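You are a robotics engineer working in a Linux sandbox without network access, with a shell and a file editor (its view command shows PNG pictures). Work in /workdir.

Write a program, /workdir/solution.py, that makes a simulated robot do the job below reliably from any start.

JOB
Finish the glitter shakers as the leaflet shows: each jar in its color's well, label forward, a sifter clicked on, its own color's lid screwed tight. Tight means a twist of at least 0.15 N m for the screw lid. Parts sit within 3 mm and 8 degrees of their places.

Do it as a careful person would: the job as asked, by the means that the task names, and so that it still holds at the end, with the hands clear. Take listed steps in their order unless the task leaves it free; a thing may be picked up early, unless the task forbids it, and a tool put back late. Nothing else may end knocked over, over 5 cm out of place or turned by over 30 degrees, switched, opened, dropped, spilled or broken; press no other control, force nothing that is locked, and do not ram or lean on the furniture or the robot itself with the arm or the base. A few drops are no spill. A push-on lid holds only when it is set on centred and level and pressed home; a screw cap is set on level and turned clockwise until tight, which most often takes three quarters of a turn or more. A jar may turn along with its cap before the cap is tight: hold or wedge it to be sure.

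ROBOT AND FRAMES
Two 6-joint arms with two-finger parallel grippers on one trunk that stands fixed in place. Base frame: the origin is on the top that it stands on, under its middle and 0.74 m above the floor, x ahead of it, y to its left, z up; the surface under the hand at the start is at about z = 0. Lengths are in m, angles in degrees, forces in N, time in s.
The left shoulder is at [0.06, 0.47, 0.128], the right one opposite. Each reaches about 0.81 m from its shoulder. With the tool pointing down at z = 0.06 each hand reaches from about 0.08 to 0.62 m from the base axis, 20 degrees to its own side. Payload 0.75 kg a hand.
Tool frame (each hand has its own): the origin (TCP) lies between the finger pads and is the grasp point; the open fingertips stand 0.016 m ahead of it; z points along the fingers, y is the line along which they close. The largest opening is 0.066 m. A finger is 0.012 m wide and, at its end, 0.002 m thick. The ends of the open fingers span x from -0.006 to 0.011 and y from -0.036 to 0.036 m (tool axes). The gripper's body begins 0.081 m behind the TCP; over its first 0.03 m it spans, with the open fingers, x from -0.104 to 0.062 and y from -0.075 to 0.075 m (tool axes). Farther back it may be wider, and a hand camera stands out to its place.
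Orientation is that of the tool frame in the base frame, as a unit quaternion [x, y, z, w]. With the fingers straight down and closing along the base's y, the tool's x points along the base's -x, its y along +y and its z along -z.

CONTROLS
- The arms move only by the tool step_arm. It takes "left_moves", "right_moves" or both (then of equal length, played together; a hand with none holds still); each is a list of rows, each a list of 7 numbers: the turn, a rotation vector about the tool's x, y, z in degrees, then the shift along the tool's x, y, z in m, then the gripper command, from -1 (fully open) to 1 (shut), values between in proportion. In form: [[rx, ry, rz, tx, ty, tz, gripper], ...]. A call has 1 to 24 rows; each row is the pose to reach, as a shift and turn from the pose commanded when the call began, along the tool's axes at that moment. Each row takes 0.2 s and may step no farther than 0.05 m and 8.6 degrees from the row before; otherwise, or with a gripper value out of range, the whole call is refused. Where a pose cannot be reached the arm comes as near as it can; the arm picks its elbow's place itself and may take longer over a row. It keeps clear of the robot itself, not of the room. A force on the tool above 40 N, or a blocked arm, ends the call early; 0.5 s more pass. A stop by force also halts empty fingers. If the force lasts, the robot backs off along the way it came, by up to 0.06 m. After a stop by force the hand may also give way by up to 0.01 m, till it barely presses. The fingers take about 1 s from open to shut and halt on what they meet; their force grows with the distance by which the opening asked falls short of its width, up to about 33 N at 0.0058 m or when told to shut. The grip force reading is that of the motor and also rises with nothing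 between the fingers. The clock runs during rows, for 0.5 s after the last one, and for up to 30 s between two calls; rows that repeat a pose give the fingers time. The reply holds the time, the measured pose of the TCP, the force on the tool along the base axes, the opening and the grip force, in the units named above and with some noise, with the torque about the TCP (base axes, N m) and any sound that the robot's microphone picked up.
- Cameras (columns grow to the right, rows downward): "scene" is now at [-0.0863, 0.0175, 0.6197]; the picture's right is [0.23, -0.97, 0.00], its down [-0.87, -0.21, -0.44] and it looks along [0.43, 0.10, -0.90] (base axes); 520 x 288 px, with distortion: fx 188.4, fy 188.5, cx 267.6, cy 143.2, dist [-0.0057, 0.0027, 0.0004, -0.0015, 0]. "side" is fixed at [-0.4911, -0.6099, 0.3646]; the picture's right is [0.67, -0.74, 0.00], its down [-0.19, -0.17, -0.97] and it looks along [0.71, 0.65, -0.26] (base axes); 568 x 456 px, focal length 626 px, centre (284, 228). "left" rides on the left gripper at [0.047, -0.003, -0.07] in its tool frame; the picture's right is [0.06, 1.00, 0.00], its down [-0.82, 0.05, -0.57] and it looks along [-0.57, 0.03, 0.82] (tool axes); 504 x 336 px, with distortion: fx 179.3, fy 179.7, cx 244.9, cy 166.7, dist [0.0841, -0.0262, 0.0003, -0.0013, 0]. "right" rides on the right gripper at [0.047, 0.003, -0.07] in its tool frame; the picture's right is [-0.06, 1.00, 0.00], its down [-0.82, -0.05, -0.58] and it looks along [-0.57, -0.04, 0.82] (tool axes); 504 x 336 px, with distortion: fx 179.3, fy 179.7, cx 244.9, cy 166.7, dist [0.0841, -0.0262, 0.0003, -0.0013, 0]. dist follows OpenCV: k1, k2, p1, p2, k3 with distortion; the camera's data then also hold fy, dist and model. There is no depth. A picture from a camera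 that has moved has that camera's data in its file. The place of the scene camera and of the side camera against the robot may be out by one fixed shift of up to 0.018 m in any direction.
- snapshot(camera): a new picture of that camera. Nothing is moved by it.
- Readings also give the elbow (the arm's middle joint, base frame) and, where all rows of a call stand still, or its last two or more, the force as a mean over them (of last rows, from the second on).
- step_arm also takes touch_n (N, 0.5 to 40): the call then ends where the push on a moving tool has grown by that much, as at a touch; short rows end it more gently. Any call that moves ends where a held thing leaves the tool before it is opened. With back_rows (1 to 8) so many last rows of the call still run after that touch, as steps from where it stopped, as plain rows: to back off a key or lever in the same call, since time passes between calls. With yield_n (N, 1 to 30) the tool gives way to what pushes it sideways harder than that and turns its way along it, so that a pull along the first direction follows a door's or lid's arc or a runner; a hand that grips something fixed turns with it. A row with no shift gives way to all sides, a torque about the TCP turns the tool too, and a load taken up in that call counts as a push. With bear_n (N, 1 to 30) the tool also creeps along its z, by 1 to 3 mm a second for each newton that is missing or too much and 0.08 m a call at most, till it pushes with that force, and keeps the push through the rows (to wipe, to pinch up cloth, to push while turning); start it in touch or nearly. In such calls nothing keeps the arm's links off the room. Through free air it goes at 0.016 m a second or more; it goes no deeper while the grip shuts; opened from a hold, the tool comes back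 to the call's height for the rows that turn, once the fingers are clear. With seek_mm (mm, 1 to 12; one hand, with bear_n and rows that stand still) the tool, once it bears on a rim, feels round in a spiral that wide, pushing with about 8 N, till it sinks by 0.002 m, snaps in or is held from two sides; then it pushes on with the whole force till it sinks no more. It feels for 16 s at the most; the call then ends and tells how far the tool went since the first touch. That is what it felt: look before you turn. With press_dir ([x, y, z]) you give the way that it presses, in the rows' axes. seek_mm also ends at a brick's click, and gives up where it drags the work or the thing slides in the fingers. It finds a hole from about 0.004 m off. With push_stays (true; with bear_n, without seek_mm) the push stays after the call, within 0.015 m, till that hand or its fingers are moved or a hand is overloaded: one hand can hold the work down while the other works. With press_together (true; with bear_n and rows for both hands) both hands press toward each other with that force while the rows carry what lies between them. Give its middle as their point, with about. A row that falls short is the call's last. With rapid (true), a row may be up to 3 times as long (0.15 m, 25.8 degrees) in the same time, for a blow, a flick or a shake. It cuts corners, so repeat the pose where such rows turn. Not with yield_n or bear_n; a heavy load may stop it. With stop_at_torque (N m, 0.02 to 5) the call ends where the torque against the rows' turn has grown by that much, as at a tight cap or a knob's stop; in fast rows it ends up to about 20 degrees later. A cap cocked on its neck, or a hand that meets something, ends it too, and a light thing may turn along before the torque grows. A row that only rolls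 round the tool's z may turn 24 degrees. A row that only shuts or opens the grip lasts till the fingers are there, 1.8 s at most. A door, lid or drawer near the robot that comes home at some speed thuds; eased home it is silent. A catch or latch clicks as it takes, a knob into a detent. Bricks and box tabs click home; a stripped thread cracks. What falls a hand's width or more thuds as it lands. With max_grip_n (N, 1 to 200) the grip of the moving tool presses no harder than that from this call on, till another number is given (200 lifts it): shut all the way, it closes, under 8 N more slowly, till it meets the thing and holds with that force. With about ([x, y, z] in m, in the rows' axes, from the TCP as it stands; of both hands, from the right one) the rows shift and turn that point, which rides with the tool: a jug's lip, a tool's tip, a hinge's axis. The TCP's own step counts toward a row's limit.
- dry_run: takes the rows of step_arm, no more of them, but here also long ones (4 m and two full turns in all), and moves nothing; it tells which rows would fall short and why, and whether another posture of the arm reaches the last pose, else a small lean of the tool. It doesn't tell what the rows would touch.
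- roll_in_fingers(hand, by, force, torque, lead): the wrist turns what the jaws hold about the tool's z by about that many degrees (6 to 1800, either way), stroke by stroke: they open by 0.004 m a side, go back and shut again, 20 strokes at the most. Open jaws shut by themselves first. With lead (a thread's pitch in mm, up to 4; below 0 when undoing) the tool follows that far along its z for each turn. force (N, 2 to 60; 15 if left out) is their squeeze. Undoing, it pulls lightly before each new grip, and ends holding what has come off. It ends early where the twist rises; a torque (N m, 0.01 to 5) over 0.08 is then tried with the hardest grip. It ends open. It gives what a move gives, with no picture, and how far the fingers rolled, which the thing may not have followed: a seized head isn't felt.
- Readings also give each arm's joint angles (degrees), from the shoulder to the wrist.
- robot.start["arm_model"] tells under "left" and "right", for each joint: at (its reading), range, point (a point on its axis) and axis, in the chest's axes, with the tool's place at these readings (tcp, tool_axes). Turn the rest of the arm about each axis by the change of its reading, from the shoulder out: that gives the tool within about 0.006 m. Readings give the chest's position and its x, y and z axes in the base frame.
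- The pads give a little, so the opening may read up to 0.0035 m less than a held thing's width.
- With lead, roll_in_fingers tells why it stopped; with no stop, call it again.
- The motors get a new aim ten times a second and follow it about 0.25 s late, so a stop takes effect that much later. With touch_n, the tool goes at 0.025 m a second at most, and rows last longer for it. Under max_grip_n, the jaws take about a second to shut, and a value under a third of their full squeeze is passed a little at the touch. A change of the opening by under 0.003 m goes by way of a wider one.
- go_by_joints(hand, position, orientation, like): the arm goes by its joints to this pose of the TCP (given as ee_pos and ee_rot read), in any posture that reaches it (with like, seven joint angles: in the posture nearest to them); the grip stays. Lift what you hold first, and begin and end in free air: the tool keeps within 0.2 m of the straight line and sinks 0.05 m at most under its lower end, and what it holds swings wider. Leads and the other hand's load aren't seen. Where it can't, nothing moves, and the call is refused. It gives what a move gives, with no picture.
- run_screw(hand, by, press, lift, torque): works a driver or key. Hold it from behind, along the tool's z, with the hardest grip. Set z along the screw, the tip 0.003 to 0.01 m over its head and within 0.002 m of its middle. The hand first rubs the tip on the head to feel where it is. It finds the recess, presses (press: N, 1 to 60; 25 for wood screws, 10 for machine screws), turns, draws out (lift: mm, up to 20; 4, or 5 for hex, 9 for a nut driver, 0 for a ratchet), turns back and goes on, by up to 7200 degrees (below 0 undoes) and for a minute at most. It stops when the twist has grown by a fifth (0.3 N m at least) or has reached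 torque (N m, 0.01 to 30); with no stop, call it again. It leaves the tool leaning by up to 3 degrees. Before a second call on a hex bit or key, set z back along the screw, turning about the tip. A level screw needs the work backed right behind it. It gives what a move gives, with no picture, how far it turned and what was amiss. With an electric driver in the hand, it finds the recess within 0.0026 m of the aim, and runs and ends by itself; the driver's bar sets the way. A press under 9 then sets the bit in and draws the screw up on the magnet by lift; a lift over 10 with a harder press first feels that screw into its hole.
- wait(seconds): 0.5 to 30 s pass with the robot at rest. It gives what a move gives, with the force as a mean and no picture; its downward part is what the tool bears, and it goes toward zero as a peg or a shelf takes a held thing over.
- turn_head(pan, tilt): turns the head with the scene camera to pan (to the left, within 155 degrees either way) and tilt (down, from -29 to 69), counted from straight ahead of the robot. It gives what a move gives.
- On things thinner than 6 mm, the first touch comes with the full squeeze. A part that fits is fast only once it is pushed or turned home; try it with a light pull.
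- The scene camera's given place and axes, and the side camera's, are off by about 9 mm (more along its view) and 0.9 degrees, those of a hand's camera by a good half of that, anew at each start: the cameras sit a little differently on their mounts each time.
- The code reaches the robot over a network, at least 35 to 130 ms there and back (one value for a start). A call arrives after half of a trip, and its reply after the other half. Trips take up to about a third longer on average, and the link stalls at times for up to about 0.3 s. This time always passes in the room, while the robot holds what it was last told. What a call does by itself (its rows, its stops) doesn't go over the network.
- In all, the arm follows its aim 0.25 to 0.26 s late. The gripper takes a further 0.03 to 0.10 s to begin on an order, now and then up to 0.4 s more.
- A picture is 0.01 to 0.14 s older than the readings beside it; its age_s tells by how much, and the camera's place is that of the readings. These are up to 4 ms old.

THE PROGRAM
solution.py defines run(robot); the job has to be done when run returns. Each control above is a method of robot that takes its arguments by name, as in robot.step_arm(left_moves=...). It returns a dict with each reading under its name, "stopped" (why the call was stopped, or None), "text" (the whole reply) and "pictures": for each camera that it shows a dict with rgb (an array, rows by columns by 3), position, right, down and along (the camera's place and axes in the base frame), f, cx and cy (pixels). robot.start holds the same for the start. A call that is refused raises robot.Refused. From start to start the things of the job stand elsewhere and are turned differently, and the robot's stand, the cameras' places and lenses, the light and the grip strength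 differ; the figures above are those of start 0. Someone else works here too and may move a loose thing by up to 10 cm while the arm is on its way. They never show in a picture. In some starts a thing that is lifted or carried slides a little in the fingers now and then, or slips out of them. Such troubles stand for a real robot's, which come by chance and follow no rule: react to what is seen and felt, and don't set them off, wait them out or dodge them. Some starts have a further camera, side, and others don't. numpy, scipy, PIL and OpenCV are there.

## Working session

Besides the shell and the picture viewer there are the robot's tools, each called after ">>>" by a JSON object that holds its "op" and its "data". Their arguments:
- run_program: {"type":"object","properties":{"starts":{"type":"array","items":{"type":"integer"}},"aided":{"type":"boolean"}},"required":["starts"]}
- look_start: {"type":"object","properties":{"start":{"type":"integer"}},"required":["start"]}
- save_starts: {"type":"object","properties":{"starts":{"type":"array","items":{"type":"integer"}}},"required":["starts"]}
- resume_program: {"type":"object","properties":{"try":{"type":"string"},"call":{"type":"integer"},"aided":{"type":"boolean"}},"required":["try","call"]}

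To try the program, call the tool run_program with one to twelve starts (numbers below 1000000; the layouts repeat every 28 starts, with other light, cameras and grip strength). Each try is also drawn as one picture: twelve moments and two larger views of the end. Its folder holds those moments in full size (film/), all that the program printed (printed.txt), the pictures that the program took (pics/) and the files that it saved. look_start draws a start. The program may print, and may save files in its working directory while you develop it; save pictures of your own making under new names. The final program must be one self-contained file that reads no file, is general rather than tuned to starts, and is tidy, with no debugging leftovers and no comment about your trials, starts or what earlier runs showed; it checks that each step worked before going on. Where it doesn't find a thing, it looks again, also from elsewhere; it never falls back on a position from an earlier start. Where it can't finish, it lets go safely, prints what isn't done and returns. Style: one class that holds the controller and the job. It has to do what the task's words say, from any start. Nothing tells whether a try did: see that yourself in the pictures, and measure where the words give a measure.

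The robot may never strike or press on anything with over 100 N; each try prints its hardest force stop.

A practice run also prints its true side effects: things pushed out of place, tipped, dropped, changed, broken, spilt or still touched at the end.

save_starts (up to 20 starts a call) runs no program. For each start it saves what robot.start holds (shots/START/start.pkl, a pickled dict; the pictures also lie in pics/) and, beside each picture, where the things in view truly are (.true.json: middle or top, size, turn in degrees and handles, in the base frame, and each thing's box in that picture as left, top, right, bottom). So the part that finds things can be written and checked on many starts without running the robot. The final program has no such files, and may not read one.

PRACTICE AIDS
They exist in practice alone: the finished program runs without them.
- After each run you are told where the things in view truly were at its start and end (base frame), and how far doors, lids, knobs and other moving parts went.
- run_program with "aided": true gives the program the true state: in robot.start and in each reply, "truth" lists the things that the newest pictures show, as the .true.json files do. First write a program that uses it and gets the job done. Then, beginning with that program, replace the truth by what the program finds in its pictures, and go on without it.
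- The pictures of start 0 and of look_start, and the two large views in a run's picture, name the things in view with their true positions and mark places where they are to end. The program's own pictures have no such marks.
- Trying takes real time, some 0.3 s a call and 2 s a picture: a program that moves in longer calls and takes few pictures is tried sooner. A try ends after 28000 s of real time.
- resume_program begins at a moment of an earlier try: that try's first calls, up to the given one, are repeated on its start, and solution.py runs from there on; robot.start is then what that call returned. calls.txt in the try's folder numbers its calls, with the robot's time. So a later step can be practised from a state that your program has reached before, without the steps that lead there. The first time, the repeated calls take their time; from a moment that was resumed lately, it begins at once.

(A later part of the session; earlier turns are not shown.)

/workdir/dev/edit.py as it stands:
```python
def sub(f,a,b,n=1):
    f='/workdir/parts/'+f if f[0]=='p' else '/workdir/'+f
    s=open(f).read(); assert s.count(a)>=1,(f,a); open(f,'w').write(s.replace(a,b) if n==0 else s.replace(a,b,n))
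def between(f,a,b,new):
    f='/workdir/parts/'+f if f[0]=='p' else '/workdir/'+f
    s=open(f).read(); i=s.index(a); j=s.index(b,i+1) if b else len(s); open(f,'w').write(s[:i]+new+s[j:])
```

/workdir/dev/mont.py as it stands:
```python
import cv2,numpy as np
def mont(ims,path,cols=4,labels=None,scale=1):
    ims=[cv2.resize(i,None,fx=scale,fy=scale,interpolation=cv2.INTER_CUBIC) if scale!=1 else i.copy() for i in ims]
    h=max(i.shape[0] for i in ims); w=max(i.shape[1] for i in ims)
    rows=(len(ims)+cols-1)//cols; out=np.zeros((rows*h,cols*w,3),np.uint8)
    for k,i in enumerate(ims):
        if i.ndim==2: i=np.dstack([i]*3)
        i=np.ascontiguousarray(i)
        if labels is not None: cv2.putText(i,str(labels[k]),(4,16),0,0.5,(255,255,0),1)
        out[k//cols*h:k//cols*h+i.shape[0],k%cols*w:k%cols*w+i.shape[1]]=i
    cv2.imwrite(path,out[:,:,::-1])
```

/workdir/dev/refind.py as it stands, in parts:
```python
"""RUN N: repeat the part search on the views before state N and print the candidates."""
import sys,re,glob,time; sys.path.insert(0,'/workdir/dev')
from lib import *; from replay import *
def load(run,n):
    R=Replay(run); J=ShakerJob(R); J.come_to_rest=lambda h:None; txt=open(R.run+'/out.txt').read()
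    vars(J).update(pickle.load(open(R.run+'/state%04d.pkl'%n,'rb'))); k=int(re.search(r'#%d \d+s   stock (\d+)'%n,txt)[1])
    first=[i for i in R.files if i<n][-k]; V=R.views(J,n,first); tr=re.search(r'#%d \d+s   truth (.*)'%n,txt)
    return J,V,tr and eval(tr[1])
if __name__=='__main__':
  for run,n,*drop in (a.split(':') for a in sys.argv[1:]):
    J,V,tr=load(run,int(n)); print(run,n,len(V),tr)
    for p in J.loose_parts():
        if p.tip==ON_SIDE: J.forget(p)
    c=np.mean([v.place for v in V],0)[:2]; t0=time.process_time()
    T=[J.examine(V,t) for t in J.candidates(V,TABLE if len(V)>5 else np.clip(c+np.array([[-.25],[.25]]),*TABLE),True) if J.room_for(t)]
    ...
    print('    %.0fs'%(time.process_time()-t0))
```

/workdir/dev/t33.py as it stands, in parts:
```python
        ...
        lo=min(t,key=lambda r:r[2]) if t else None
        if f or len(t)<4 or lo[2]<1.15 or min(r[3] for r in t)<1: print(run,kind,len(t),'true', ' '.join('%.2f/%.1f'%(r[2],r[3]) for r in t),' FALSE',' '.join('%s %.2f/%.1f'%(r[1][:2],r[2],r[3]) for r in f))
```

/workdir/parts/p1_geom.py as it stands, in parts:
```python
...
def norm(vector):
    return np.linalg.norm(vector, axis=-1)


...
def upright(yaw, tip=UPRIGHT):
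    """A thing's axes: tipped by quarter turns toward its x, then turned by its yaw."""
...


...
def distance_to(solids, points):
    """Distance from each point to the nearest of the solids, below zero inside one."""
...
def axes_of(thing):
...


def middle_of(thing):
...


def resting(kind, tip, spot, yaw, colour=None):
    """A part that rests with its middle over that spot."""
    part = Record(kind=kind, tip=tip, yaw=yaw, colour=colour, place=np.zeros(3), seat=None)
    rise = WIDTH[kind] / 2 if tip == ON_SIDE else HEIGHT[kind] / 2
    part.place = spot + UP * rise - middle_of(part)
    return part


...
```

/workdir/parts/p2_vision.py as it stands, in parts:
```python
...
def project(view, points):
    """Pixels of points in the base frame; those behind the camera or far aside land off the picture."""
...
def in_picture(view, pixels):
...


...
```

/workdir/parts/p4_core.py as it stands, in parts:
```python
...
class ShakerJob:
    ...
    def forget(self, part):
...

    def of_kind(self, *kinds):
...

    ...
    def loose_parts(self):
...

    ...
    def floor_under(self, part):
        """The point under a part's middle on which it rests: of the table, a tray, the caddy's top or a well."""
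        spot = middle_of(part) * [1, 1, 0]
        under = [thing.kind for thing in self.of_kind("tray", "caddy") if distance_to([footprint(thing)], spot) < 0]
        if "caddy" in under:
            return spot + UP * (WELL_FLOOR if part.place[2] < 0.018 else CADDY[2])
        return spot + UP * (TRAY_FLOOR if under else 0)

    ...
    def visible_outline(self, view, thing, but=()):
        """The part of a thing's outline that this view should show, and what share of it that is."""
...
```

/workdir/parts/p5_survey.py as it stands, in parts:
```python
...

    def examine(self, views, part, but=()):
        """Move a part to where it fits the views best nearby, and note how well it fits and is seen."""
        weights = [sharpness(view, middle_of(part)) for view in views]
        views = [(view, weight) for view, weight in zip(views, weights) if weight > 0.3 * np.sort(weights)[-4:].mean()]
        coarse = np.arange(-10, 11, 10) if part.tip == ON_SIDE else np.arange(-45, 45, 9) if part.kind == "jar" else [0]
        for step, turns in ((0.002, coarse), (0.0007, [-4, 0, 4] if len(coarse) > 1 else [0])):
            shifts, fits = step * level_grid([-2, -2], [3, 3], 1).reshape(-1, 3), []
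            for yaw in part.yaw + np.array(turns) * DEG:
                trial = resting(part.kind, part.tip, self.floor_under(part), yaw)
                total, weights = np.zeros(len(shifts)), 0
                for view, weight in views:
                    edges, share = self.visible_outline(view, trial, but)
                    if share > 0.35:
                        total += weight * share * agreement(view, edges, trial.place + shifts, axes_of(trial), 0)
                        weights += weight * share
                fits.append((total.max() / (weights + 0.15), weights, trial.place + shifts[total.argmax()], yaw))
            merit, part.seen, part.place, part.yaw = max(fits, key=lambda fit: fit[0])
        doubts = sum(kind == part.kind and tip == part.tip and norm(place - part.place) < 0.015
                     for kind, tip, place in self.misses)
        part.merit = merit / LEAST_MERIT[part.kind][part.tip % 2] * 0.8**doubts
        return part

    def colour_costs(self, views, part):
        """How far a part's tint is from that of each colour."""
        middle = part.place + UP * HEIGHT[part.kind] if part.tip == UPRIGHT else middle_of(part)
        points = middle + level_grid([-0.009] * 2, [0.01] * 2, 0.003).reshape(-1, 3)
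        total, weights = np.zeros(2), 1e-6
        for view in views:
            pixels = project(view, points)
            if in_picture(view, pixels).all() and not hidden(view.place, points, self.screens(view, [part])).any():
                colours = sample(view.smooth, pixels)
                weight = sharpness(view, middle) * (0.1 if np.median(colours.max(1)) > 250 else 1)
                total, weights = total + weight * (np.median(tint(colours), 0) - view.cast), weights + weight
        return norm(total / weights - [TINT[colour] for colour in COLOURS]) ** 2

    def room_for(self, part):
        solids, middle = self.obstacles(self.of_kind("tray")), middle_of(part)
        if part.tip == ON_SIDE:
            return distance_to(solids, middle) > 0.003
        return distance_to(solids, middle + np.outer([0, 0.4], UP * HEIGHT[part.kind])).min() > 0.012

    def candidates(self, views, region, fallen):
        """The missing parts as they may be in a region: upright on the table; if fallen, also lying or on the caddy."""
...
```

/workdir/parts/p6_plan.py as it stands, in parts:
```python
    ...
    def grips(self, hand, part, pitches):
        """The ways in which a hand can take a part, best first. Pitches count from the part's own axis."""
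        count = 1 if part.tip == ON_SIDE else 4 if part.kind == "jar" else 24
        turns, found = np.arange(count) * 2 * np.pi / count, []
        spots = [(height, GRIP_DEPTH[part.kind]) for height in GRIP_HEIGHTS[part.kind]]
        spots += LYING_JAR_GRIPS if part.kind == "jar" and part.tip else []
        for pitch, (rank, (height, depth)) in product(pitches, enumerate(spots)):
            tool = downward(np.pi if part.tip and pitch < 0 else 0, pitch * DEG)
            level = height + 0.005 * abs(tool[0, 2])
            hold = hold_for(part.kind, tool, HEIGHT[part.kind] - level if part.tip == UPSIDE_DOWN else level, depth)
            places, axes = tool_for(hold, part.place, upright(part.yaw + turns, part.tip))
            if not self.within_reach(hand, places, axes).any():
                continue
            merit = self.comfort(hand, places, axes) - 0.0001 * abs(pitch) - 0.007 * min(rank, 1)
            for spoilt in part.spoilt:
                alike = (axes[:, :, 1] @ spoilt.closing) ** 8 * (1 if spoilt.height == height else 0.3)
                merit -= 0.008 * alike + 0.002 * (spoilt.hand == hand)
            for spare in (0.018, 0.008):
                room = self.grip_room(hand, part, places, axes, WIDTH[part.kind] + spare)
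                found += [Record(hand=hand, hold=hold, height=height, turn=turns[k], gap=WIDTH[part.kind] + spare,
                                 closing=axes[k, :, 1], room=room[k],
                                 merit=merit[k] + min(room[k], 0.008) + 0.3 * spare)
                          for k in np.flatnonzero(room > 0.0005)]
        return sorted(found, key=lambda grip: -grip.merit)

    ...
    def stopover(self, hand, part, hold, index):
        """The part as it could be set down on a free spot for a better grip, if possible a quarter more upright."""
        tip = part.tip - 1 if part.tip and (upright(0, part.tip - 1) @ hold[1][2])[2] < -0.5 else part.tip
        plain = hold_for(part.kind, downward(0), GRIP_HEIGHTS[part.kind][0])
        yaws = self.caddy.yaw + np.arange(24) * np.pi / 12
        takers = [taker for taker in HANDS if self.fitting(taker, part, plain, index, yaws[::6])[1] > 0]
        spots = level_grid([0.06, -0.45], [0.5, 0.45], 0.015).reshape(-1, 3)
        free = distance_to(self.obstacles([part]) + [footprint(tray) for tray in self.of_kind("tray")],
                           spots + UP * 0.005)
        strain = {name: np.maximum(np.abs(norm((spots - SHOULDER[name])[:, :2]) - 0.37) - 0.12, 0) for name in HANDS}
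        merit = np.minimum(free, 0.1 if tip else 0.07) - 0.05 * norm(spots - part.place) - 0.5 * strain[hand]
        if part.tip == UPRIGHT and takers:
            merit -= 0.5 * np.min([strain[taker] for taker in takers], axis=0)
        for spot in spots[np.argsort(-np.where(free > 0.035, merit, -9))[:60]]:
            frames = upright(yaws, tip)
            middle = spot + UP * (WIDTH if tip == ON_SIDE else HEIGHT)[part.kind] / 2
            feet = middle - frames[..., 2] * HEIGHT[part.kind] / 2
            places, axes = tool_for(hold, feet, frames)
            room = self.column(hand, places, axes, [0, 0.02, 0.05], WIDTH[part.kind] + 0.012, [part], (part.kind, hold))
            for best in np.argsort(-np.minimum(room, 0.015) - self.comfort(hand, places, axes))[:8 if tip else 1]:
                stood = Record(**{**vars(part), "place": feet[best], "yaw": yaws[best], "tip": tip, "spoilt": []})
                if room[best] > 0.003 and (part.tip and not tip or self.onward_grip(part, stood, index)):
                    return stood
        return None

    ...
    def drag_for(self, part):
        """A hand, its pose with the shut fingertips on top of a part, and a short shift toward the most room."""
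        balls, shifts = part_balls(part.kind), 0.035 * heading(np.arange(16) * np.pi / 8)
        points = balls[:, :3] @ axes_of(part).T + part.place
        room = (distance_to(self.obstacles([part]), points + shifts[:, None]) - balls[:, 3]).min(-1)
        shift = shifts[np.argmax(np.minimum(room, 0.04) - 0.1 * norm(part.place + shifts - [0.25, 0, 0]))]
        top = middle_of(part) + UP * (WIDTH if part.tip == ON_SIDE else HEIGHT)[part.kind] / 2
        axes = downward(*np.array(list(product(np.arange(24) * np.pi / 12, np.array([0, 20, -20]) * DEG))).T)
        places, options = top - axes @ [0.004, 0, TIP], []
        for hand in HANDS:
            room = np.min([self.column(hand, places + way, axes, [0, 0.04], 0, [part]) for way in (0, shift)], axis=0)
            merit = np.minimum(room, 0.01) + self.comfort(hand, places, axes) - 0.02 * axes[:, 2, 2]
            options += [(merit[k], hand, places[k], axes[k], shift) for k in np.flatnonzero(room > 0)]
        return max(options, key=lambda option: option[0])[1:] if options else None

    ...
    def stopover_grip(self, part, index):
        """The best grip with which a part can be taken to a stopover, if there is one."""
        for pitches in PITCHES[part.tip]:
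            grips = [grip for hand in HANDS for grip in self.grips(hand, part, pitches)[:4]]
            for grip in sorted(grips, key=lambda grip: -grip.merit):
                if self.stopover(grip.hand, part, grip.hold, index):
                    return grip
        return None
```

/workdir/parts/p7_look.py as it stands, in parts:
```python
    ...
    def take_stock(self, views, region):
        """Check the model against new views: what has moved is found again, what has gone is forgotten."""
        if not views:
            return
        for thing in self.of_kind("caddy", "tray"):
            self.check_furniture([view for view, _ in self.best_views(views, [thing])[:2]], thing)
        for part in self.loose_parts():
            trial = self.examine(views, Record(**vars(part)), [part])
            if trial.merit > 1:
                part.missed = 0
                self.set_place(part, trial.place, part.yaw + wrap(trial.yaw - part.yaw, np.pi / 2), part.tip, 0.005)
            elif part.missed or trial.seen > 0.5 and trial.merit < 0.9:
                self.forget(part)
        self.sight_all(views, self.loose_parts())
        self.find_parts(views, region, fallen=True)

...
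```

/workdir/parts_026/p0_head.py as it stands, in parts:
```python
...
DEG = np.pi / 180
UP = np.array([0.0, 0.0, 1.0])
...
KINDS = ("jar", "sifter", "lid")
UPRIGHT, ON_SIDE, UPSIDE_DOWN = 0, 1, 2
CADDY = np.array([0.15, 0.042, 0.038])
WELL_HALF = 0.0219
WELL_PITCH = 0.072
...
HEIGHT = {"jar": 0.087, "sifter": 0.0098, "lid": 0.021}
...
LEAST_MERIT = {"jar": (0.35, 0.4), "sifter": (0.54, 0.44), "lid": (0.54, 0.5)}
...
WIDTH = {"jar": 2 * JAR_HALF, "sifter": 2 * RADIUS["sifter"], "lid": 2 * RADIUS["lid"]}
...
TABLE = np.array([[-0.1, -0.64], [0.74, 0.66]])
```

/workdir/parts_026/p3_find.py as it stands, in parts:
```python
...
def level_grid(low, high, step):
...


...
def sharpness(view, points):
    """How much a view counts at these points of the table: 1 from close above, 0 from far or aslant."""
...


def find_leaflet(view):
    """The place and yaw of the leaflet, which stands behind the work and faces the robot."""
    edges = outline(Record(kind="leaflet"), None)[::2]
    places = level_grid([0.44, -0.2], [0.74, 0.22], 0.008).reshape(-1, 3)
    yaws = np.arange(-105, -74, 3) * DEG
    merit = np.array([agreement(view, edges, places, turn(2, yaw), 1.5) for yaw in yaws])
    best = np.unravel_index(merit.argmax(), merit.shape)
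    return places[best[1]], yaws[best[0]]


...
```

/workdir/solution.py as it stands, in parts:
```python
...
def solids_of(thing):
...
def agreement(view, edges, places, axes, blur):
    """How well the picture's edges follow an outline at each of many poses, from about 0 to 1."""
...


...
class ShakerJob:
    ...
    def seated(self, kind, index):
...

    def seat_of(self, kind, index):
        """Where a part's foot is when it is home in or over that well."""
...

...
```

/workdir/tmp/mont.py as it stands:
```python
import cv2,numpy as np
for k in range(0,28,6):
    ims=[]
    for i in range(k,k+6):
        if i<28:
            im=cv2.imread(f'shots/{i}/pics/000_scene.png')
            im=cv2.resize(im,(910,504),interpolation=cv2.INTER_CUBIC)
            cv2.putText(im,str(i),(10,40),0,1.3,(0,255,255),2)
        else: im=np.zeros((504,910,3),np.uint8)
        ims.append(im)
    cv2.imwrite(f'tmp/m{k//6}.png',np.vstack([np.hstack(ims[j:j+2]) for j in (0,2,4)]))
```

```bash
cd /workdir; export OMP_NUM_THREADS=1; python3 - <<'E'
exec(open('dev/edit.py').read())
sub('p1_geom.py','''def resting(kind, tip, spot, yaw, colour=None):
    """A part that rests with its middle over that spot."""
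    part = Record(kind=kind, tip=tip, yaw=yaw, colour=colour, place=np.zeros(3), seat=None)
    rise = WIDTH[kind] / 2 if tip == ON_SIDE else HEIGHT[kind] / 2
    part.place = spot + UP * rise - middle_of(part)
''','''def posture(part):
    """Whether a part stands, lies or is upside down; one that leans on something counts as lying."""
    return ON_SIDE if part.tip % 2 else part.tip


def half_height(kind, tip):
    return np.abs(upright(0, tip)[2]) @ [WIDTH[kind], 0, HEIGHT[kind]] / 2


def resting(kind, tip, spot, yaw):
    """A part that rests with its middle over that spot."""
    part = Record(kind=kind, tip=tip, yaw=yaw, colour=None, place=np.zeros(3), seat=None)
    part.place = spot + UP * half_height(kind, tip) - middle_of(part)
''')
sub('p4_core.py','''        spot = middle_of(part) * [1, 1, 0]
''','''        if part.tip % 1:
            return middle_of(part) - UP * half_height(part.kind, part.tip)
        spot = middle_of(part) * [1, 1, 0]
''')
sub('p4_core.py','''"""The point under a part's middle on which it rests: of the table, a tray, the caddy's top or a well."""''',
'''"""The point under a part's middle on its floor: table, tray, caddy or well; if it leans, its lowest edge."""''')
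between('p5_survey.py','    def examine(self','    def colour_costs(self','''    def support(self, views, part, shifts, blur=0, but=()):
        """The best of these shifts of a part by weighed views: how well it fits, how well it is seen, and the part."""
        total, weights = np.zeros(len(shifts)), 0
        for view, weight in views:
            edges, share = self.visible_outline(view, part, but)
            if share > 0.35:
                total += weight * share * agreement(view, edges, part.place + shifts, axes_of(part), blur)
                weights += weight * share
        part.place, part.merit, part.seen = part.place + shifts[total.argmax()], total.max() / (weights + 0.15), weights
        return part

    def examine(self, views, part, but=()):
        """A part moved to where it fits the views best nearby; a merit over 1 bears it out."""
        views, lies = weighed(views, middle_of(part)), posture(part) == ON_SIDE
        coarse = np.arange(-10, 11, 10) if lies else np.arange(-45, 45, 9) if part.kind == "jar" else [0]
        for step, turns in ((0.002, coarse), (0.0007, [-4, 0, 4] if len(coarse) > 1 else [0])):
            shifts = step * level_grid([-2, -2], [3, 3], 1).reshape(-1, 3)
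            trials = [resting(part.kind, part.tip, self.floor_under(part), part.yaw + by * DEG) for by in turns]
            part = max((self.support(views, trial, shifts, but=but) for trial in trials), key=lambda trial: trial.merit)
        doubts = sum(kind == part.kind and abs(tip - part.tip) < 0.1 and norm(place - part.place) < 0.015
                     for kind, tip, place in self.misses)
        part.merit *= 0.8**doubts / LEAST_MERIT[part.kind][int(lies)]
        return part

    def leaning_jar(self, views, spot):
        """The jar that fits the views best near a spot, if it may lean at any slant and height."""
        best = sorted(weighed(views, spot), key=lambda pair: -pair[1])[:5]
        shifts = np.array(list(product(*[np.arange(-25, 26, 5)] * 2, (2, 18, 28, 38)))) / 1000
        jars = [self.support(best, resting("jar", tip, spot * [1, 1, 0], yaw), shifts, 2)
                for tip, yaw in product(LEANS, np.arange(0, 360, 15) * DEG)]
        for kept, step, angle, blur in ((10, 0.002, 7, 1.2), (4, 0.0012, 4, 0.7), (1, 0.0007, 2, 0)):
            shifts = step * np.array(list(product(range(-2, 3), repeat=3)))
            jars = [max((self.support(best, resting("jar", jar.tip + dip / 90, self.floor_under(jar), jar.yaw + by * DEG),
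                                      shifts, blur) for dip, by in product((-angle, 0, angle), repeat=2)),
                        key=lambda jar: jar.merit) for jar in sorted(jars, key=lambda jar: -jar.merit)[:kept]]
        return self.examine(views, jars[0])

''')
sub('p3_find.py','''def find_leaflet(view):''','''def weighed(views, point):
    """The views that show a point about as well as the best do, each with its weight."""
    weights = [sharpness(view, point) for view in views]
    return [(view, weight) for view, weight in zip(views, weights) if weight > 0.3 * np.sort(weights)[-4:].mean()]


def find_leaflet(view):''')
sub('p0_head.py','''UPRIGHT, ON_SIDE, UPSIDE_DOWN = 0, 1, 2
''','''UPRIGHT, ON_SIDE, UPSIDE_DOWN = 0, 1, 2
LEANS = (0.3, 0.45, 0.6, 0.75, 1.25, 1.4)
''')
sub('p5_survey.py','''        if part.tip == ON_SIDE:
            return distance_to(solids, middle) > 0.003''','''        if posture(part) == ON_SIDE:
            return distance_to(solids, middle) > 0.003''')
sub('p6_plan.py','count = 1 if part.tip == ON_SIDE else','count = 1 if posture(part) == ON_SIDE else')
sub('p6_plan.py','''        tip = part.tip - 1 if part.tip and (upright(0, part.tip - 1) @ hold[1][2])[2] < -0.5 else part.tip
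''','''        tip = posture(part)
        tip -= bool(tip and (upright(0, tip - 1) @ hold[1][2])[2] < -0.5)
''')
sub('p6_plan.py','''            middle = spot + UP * (WIDTH if tip == ON_SIDE else HEIGHT)[part.kind] / 2
            feet = middle - frames[..., 2] * HEIGHT[part.kind] / 2
''','''            feet = spot + UP * half_height(part.kind, tip) - frames[..., 2] * HEIGHT[part.kind] / 2
''')
sub('p6_plan.py','top = middle_of(part) + UP * (WIDTH if part.tip == ON_SIDE else HEIGHT)[part.kind] / 2','top = middle_of(part) + UP * half_height(part.kind, posture(part))')
sub('p6_plan.py','PITCHES[part.tip]:','PITCHES[posture(part)]:')
sub('p7_look.py','trial = self.examine(views, Record(**vars(part)), [part])','trial = self.examine(views, part, [part])')
E
python3 dev/build.py; cp tmp/solution_026.py solution.py; cd dev; cat > t35.py <<'E'
from refind import *
np.set_printoptions(precision=3,suppress=True,linewidth=200)
for a in sys.argv[1:]:
    run,n=a.split(':'); 
    try: J,V,tr=load(run,int(n))
    except Exception as e: print(a,'ERR',repr(e)); continue
    tr=[t for t in tr if t[0]=='jar' and t[1][2]<0.1]; print(a,len(V),tr)
    for p in J.loose_parts():
        if p.kind=='jar' and (p.tip or any(norm((p.place-t[1])[:2])<.06 for t in tr)): J.forget(p)
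    for p in J.of_kind('jar'):
        if any(norm((p.place-t[1])[:2])<.04 for t in tr): J.forget(p)
    c=np.mean([v.place for v in V],0)[:2]; t0=time.process_time()
    T=[J.examine(V,t) for t in J.candidates(V,TABLE if len(V)>5 else np.clip(c+np.array([[-.25],[.25]]),*TABLE),True) if t.kind=='jar' and J.room_for(t)]
    T.sort(key=lambda t:-t.merit*t.seen/(t.seen+.5))
    for t in T[:3]:
        t1=time.process_time(); l=J.leaning_jar(V,middle_of(t))
        print('   ',t.tip,middle_of(t),'%.2f/%.1f'%(t.merit,t.seen),'->  tilt %.0f yaw %.0f'%(l.tip*90,l.yaw/DEG),middle_of(l),'%.2f/%.1f'%(l.merit,l.seen),'%.0fs'%(time.process_time()-t1),flush=True)
E
ls ../runs/015_start174/state*  ../runs/015_start194/state* ../runs/016_start200/state* | sed 's/.*runs.//' | tr '\n' ' '; (timeout 200 python3 t35.py 015_start174:690 015_start174:839 016_start200:371 > ../tmp/o1 2>&1 & timeout 200 python3 t35.py 015_start194:567 015_start194:1537 016_start202:226 > ../tmp/o2 2>&1; wait); echo; cat ../tmp/o1 ../tmp/o2
```

```text
015_start174/state0135.pkl 015_start174/state0190.pkl 015_start174/state0235.pkl 015_start174/state0267.pkl 015_start174/state0365.pkl 015_start174/state0411.pkl 015_start174/state0415.pkl 015_start174/state0442.pkl 015_start174/state0556.pkl 015_start174/state0690.pkl 015_start174/state0708.pkl 015_start174/state0726.pkl 015_start174/state0764.pkl 015_start174/state0805.pkl 015_start174/state0839.pkl 015_start174/state0944.pkl 015_start174/state0966.pkl 015_start174/state1099.pkl 015_start174/state1233.pkl 015_start174/state1279.pkl 015_start174/state1340.pkl 015_start174/state1391.pkl 015_start174/state1436.pkl 015_start174/state1466.pkl 015_start174/state1537.pkl 015_start174/state1594.pkl 015_start174/state1631.pkl 015_start194/state0137.pkl 015_start194/state0141.pkl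 015_start194/state0191.pkl 015_start194/state0239.pkl 015_start194/state0281.pkl 015_start194/state0312.pkl 015_start194/state0356.pkl 015_start194/state0383.pkl 015_start194/state0428.pkl 015_start194/state0567.pkl 015_start194/state0701.pkl 015_start194/state0834.pkl 015_start194/state0872.pkl 015_start194/state0934.pkl 015_start194/state0971.pkl 015_start194/state1015.pkl 015_start194/state1059.pkl 015_start194/state1100.pkl 015_start194/state1135.pkl 015_start194/state1210.pkl 015_start194/state1255.pkl 015_start194/state1396.pkl 015_start194/state1426.pkl 015_start194/state1459.pkl 015_start194/state1490.pkl 015_start194/state1550.pkl 015_start194/state1622.pkl 015_start194/state1758.pkl 015_start194/state1894.pkl 015_start194/state2029.pkl 016_start200/state0134.pkl 016_start200/state0140.pkl 016_start200/state0184.pkl 016_start200/state0229.pkl 016_start200/state0281.pkl 016_start200/state0330.pkl 016_start200/state0505.pkl 016_start200/state0529.pkl 016_start200/state0685.pkl 016_start200/state0817.pkl 016_start200/state0839.pkl 016_start200/state0862.pkl 016_start200/state0888.pkl 016_start200/state0892.pkl 016_start200/state1045.pkl 016_start200/state1064.pkl 016_start200/state1083.pkl 016_start200/state1232.pkl 016_start200/state1251.pkl 016_start200/state1269.pkl 016_start200/state1417.pkl 016_start200/state1436.pkl 016_start200/state1455.pkl 016_start200/state1502.pkl 016_start200/state1508.pkl 
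015_start174:690 37 [('jar', [0.408, -0.207, 0.021], 90), ('jar', [0.325, -0.13, 0.062], 41)]
    1 [ 0.406 -0.212  0.02 ] 1.41/5.4 ->  tilt 52 yaw 6 [ 0.426 -0.213  0.061] 0.75/3.6 8s
    1 [ 0.423 -0.209  0.02 ] 1.12/4.8 ->  tilt 52 yaw 6 [ 0.427 -0.213  0.06 ] 0.76/3.6 8s
    0 [0.141 0.427 0.043] 1.09/0.9 ->  tilt 112 yaw 307 [0.121 0.428 0.03 ] 0.91/2.2 9s
015_start174:839 4 [('jar', [0.408, -0.207, 0.021], 90), ('jar', [0.325, -0.129, 0.062], 41)]
    1 [ 0.406 -0.212  0.02 ] 1.41/3.6 ->  tilt 80 yaw 10 [ 0.407 -0.211  0.022] 1.25/3.4 7s
    1 [ 0.423 -0.209  0.02 ] 1.39/2.9 ->  tilt 80 yaw 11 [ 0.424 -0.209  0.021] 1.19/2.8 8s
    1 [ 0.39  -0.214  0.02 ] 0.63/3.9 ->  tilt 48 yaw 20 [ 0.418 -0.206  0.038] 0.89/3.0 11s
016_start200:371 ERR FileNotFoundError(2, 'No such file or directory')
015_start194:567 37 [('jar', [0.336, -0.158, 0.058], 71)]
    0 [0.306 0.038 0.081] 0.67/3.2 ->  tilt 41 yaw 270 [0.331 0.055 0.047] 1.55/0.4 8s
    1 [0.335 0.105 0.058] 0.62/2.9 ->  tilt 104 yaw 99 [0.333 0.089 0.029] 1.58/1.6 8s
    0 [ 0.339 -0.097  0.081] 0.68/1.6 ->  tilt 38 yaw 201 [ 0.346 -0.08   0.084] 0.50/1.6 6s
015_start194:1537 ERR FileNotFoundError(2, 'No such file or directory')
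016_start202:226 ERR FileNotFoundError(2, 'No such file or directory')
```

```bash
cd /workdir; export OMP_NUM_THREADS=1; python3 - <<'E'
exec(open('dev/edit.py').read())
sub('p5_survey.py','np.arange(-25, 26, 5)','np.arange(-30, 31, 6)')
sub('p5_survey.py','''                for tip, yaw in product(LEANS, np.arange(0, 360, 15) * DEG)]
''','''                for tip, yaw in product(LEANS, np.arange(0, 360, 15) * DEG)]
        jars = list(filter(self.room_for, jars)) or jars
''')
E
python3 dev/build.py; cp tmp/solution_026.py solution.py; cd dev; python3 - <<'E'
import glob,re
for f in sorted(glob.glob('../runs/01[56]_*/out.txt')):
    run=f.split('/')[2]; seen=[]
    for l in open(f):
        m=re.match(r'#(\d+) \d+s   truth (.*)',l)
        if m and glob.glob('../runs/%s/state%04d.pkl'%(run,int(m[1]))):
            for t in eval(m[2]):
                if t[0]=='jar' and t[1][2]<.1 and 10<t[2] and abs(t[2]-90)>8 and t[2]<170: seen.append('%s:%s'%(m[1],t[1:]))
    if seen: print(run,*seen)
E
cat > t35.py <<'E'
from refind import *
np.set_printoptions(precision=3,suppress=True,linewidth=200)
for a in sys.argv[1:]:
    run,n=a.split(':'); 
    try: J,V,tr=load(run,int(n))
    except Exception as e: print(a,'ERR',repr(e)); continue
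    tr=[t for t in tr if t[0]=='jar' and t[1][2]<0.1 and t[2]>10 and abs(t[2]-90)>8]; print(a,len(V),tr)
    for p in J.of_kind('jar'):
        if any(norm((middle_of(p)-t[1])[:2])<.045 for t in tr): J.forget(p)
    c=np.mean([v.place for v in V],0)[:2]; t0=time.process_time()
    T=[J.examine(V,t) for t in J.candidates(V,TABLE if len(V)>5 else np.clip(c+np.array([[-.25],[.25]]),*TABLE),True) if t.kind=='jar' and J.room_for(t)]
    T.sort(key=lambda t:-t.merit*t.seen/(t.seen+.5))
    S=[('well%d'%i,J.seat_of('jar',i)+UP*.04) for i in range(4) if not J.seated('jar',i)]
    S+=[('t%d %.2f'%(t.tip,t.merit),middle_of(t)) for t in T if distance_to(solids_of(J.caddy),middle_of(t))<.06][:2]
    for nm,s in S:
        t1=time.process_time(); l=J.leaning_jar(V,s)
        print('   ',nm,s,'->  tilt %.0f yaw %.0f'%(l.tip*90,l.yaw/DEG),middle_of(l),'%.2f/%.1f'%(l.merit,l.seen),J.room_for(l),J.colour_costs(V,l),'%.0fs'%(time.process_time()-t1),flush=True)
E
(timeout 200 python3 t35.py 015_start174:690 015_start174:839 > ../tmp/o1 2>&1 & timeout 200 python3 t35.py 015_start194:567 015_start194:1255 016_start200:505 > ../tmp/o2 2>&1; wait); echo; cat ../tmp/o1 ../tmp/o2
```

```text
015_start174 690:([0.325, -0.13, 0.062], 41) 708:([0.325, -0.13, 0.062], 41) 726:([0.325, -0.13, 0.062], 41) 764:([0.325, -0.13, 0.062], 41) 839:([0.325, -0.129, 0.062], 41) 966:([0.325, -0.129, 0.062], 41) 1099:([0.325, -0.129, 0.062], 41) 1233:([0.325, -0.129, 0.062], 41) 1279:([0.325, -0.129, 0.062], 41) 1391:([0.325, -0.129, 0.062], 41) 1436:([0.325, -0.129, 0.062], 41)
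015_start194 567:([0.336, -0.158, 0.058], 71) 701:([0.336, -0.158, 0.058], 71) 834:([0.336, -0.158, 0.058], 71) 872:([0.336, -0.158, 0.058], 71) 971:([0.336, -0.158, 0.058], 71) 1015:([0.336, -0.158, 0.058], 71) 1135:([0.336, -0.158, 0.058], 71) 1255:([0.336, -0.158, 0.058], 70) 1459:([0.336, -0.158, 0.058], 70) 1758:([0.299, -0.039, 0.058], 66) 1894:([0.299, -0.039, 0.058], 66) 2029:([0.299, -0.039, 0.058], 66)
016_start200 184:([0.271, 0.212, 0.025], 101) 281:([0.271, 0.212, 0.025], 101) 505:([0.34, 0.102, 0.068], 57) 505:([0.271, 0.212, 0.025], 101) 529:([0.34, 0.102, 0.068], 57) 529:([0.271, 0.212, 0.025], 101) 685:([0.34, 0.102, 0.068], 57) 685:([0.271, 0.212, 0.025], 101) 817:([0.34, 0.102, 0.068], 57) 817:([0.271, 0.212, 0.025], 101) 839:([0.34, 0.102, 0.068], 57) 839:([0.271, 0.212, 0.025], 101) 862:([0.34, 0.102, 0.068], 57) 862:([0.271, 0.212, 0.025], 101) 1064:([0.34, 0.102, 0.068], 57) 1083:([0.34, 0.102, 0.068], 57) 1251:([0.341, 0.102, 0.068], 59) 1269:([0.341, 0.102, 0.068], 59) 1436:([0.341, 0.102, 0.068], 59) 1455:([0.341, 0.102, 0.068], 59) 1502:([0.341, 0.102, 0.068], 59)
016_start202 357:([0.424, 0.164, 0.03], 100) 394:([0.424, 0.164, 0.03], 100) 438:([0.424, 0.164, 0.03], 100) 661:([0.424, 0.164, 0.03], 100) 707:([0.424, 0.164, 0.03], 100)
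016_start203 385:([0.309, 0.075, 0.036], 125) 459:([0.31, 0.075, 0.036], 125) 608:([0.31, 0.075, 0.036], 125) 683:([0.31, 0.075, 0.036], 125) 1006:([0.31, 0.075, 0.036], 125) 1138:([0.31, 0.075, 0.036], 125) 1269:([0.31, 0.075, 0.036], 125) 1310:([0.31, 0.075, 0.036], 125) 1410:([0.31, 0.075, 0.036], 124) 1618:([0.31, 0.075, 0.036], 124)
016_start205 275:([0.229, 0.44, 0.051], 15)
016_start216 384:([0.24, 0.23, 0.036], 123) 426:([0.24, 0.23, 0.036], 123) 523:([0.24, 0.23, 0.036], 123) 921:([0.25, 0.227, 0.038], 127) 1056:([0.25, 0.227, 0.038], 127) 1190:([0.25, 0.227, 0.038], 127) 1236:([0.25, 0.227, 0.038], 127) 1325:([0.251, 0.227, 0.037], 127) 1365:([0.251, 0.227, 0.037], 127) 1597:([0.251, 0.227, 0.037], 127) 1638:([0.251, 0.227, 0.037], 127)

015_start174:690 37 [('jar', [0.325, -0.13, 0.062], 41)]
    well1 [ 0.315 -0.006  0.05 ] ->  tilt 38 yaw 272 [0.291 0.02  0.049] 0.52/5.2 True [0.31  0.185 0.475 0.657] 5s
    well3 [ 0.325 -0.149  0.05 ] ->  tilt 66 yaw 99 [ 0.325 -0.138  0.07 ] 1.06/3.4 True [0.128 0.206 0.691 0.003] 8s
    t0 0.96 [ 0.328 -0.106  0.081] ->  tilt 32 yaw 174 [ 0.329 -0.1    0.082] 0.53/2.0 True [0.25  0.01  0.139 0.292] 5s
    t1 0.60 [0.327 0.105 0.058] ->  tilt 25 yaw 0 [0.311 0.118 0.087] 0.71/2.2 True [0.117 0.028 0.346 0.284] 8s
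015_start174:839 4 [('jar', [0.325, -0.129, 0.062], 41)]
    well1 [ 0.315 -0.006  0.05 ] ->  tilt 48 yaw 105 [0.315 0.021 0.042] 0.94/0.7 True [0.289 0.158 0.44  0.614] 6s
    well3 [ 0.324 -0.15   0.05 ] ->  tilt 42 yaw 94 [ 0.324 -0.134  0.062] 1.75/3.2 True [0.107 0.112 0.517 0.023] 10s
    t1 0.93 [ 0.335 -0.213  0.02 ] ->  tilt 114 yaw 4 [ 0.347 -0.212  0.034] 0.99/1.9 True [0.248 0.01  0.141 0.288] 8s
    t0 0.44 [ 0.324 -0.15   0.053] ->  tilt 42 yaw 94 [ 0.324 -0.133  0.062] 1.74/3.2 True [0.108 0.112 0.516 0.024] 8s
015_start194:567 37 [('jar', [0.336, -0.158, 0.058], 71)]
    well3 [ 0.34  -0.137  0.05 ] ->  tilt 72 yaw 272 [ 0.342 -0.155  0.058] 1.80/4.3 True [0.114 0.182 0.658 0.004] 9s
    t0 0.67 [0.306 0.038 0.081] ->  tilt 45 yaw 254 [0.328 0.046 0.04 ] 0.04/0.2 False [0.261 0.146 0.446 0.577] 5s
    t1 0.62 [0.335 0.105 0.058] ->  tilt 133 yaw 352 [0.336 0.111 0.046] 0.95/1.5 True [0.201 0.13  0.48  0.5  ] 7s
015_start194:1255 4 [('jar', [0.336, -0.158, 0.058], 70)]
    well3 [ 0.339 -0.138  0.05 ] ->  tilt 108 yaw 94 [ 0.34  -0.138  0.053] 1.53/3.1 True [0.137 0.248 0.771 0.002] 9s
    t0 1.84 [0.317 0.047 0.081] ->  tilt 27 yaw 157 [0.293 0.073 0.054] 0.81/1.4 True [0.279 0.182 0.505 0.624] 6s
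    t1 1.00 [ 0.341 -0.151  0.058] ->  tilt 106 yaw 94 [ 0.34  -0.138  0.052] 1.55/3.1 True [0.137 0.25  0.776 0.002] 7s
016_start200:505 37 [('jar', [0.34, 0.102, 0.068], 57), ('jar', [0.271, 0.212, 0.025], 101)]
    well1 [0.274 0.043 0.05 ] ->  tilt 135 yaw 13 [0.272 0.057 0.04 ] 0.88/1.5 False [0.257 0.147 0.453 0.573] 9s
    well2 [0.32  0.098 0.05 ] ->  tilt 114 yaw 137 [0.325 0.128 0.08 ] 0.93/4.4 True [0.098 0.008 0.317 0.187] 8s
    t1 0.69 [0.378 0.176 0.058] ->  tilt 137 yaw 331 [0.386 0.185 0.04 ] 0.77/2.8 False [0.246 0.122 0.411 0.541] 7s
    t1 0.75 [ 0.196 -0.036  0.058] ->  tilt 119 yaw 136 [ 0.206 -0.03   0.034] 0.94/1.8 False [0.25  0.01  0.139 0.292] 6s
```

```bash
cd /workdir/dev; export OMP_NUM_THREADS=1; cat > t36.py <<'E'
from refind import *
from mont import mont
np.set_printoptions(precision=3,suppress=True,linewidth=200)
CASES='015_start174:690 015_start174:839 015_start194:567 015_start194:1255 015_start194:1758 016_start200:505 016_start200:529 016_start203:385 016_start203:459 016_start216:384 016_start216:921 016_start202:357'.split()
def case(a):
    run,n=a.split(':'); J,V,tr=load(run,int(n))
    t=[t for t in tr if t[0]=='jar' and t[1][2]<0.1 and t[2]>10 and abs(t[2]-90)>8][0]
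    for p in J.of_kind('jar'):
        if norm((middle_of(p)-t[1])[:2])<.045: J.forget(p)
    return J,V,t
if __name__=='__main__':
    ims=[];lab=[]
    for a in CASES:
        J,V,t=case(a); c=np.array(t[1]); W=sorted(weighed(V,c),key=lambda p:-p[1]*in_picture(p[0],project(p[0],c[None]))[0])
        for v,w in W[:2]:
            u=project(v,c[None])[0].astype(int); im=np.pad(v.smooth,((60,60),(60,60),(0,0)))[max(u[1],0):u[1]+120,max(u[0],0):u[0]+120].astype(np.uint8)
            ims.append(im if im.size else np.zeros((120,120,3),np.uint8)); lab.append(a[-7:]+' %d'%t[2])
    mont(ims,'../tmp/f.png',6,lab,2)
E
python3 t36.py
```

```text
(no output)
```

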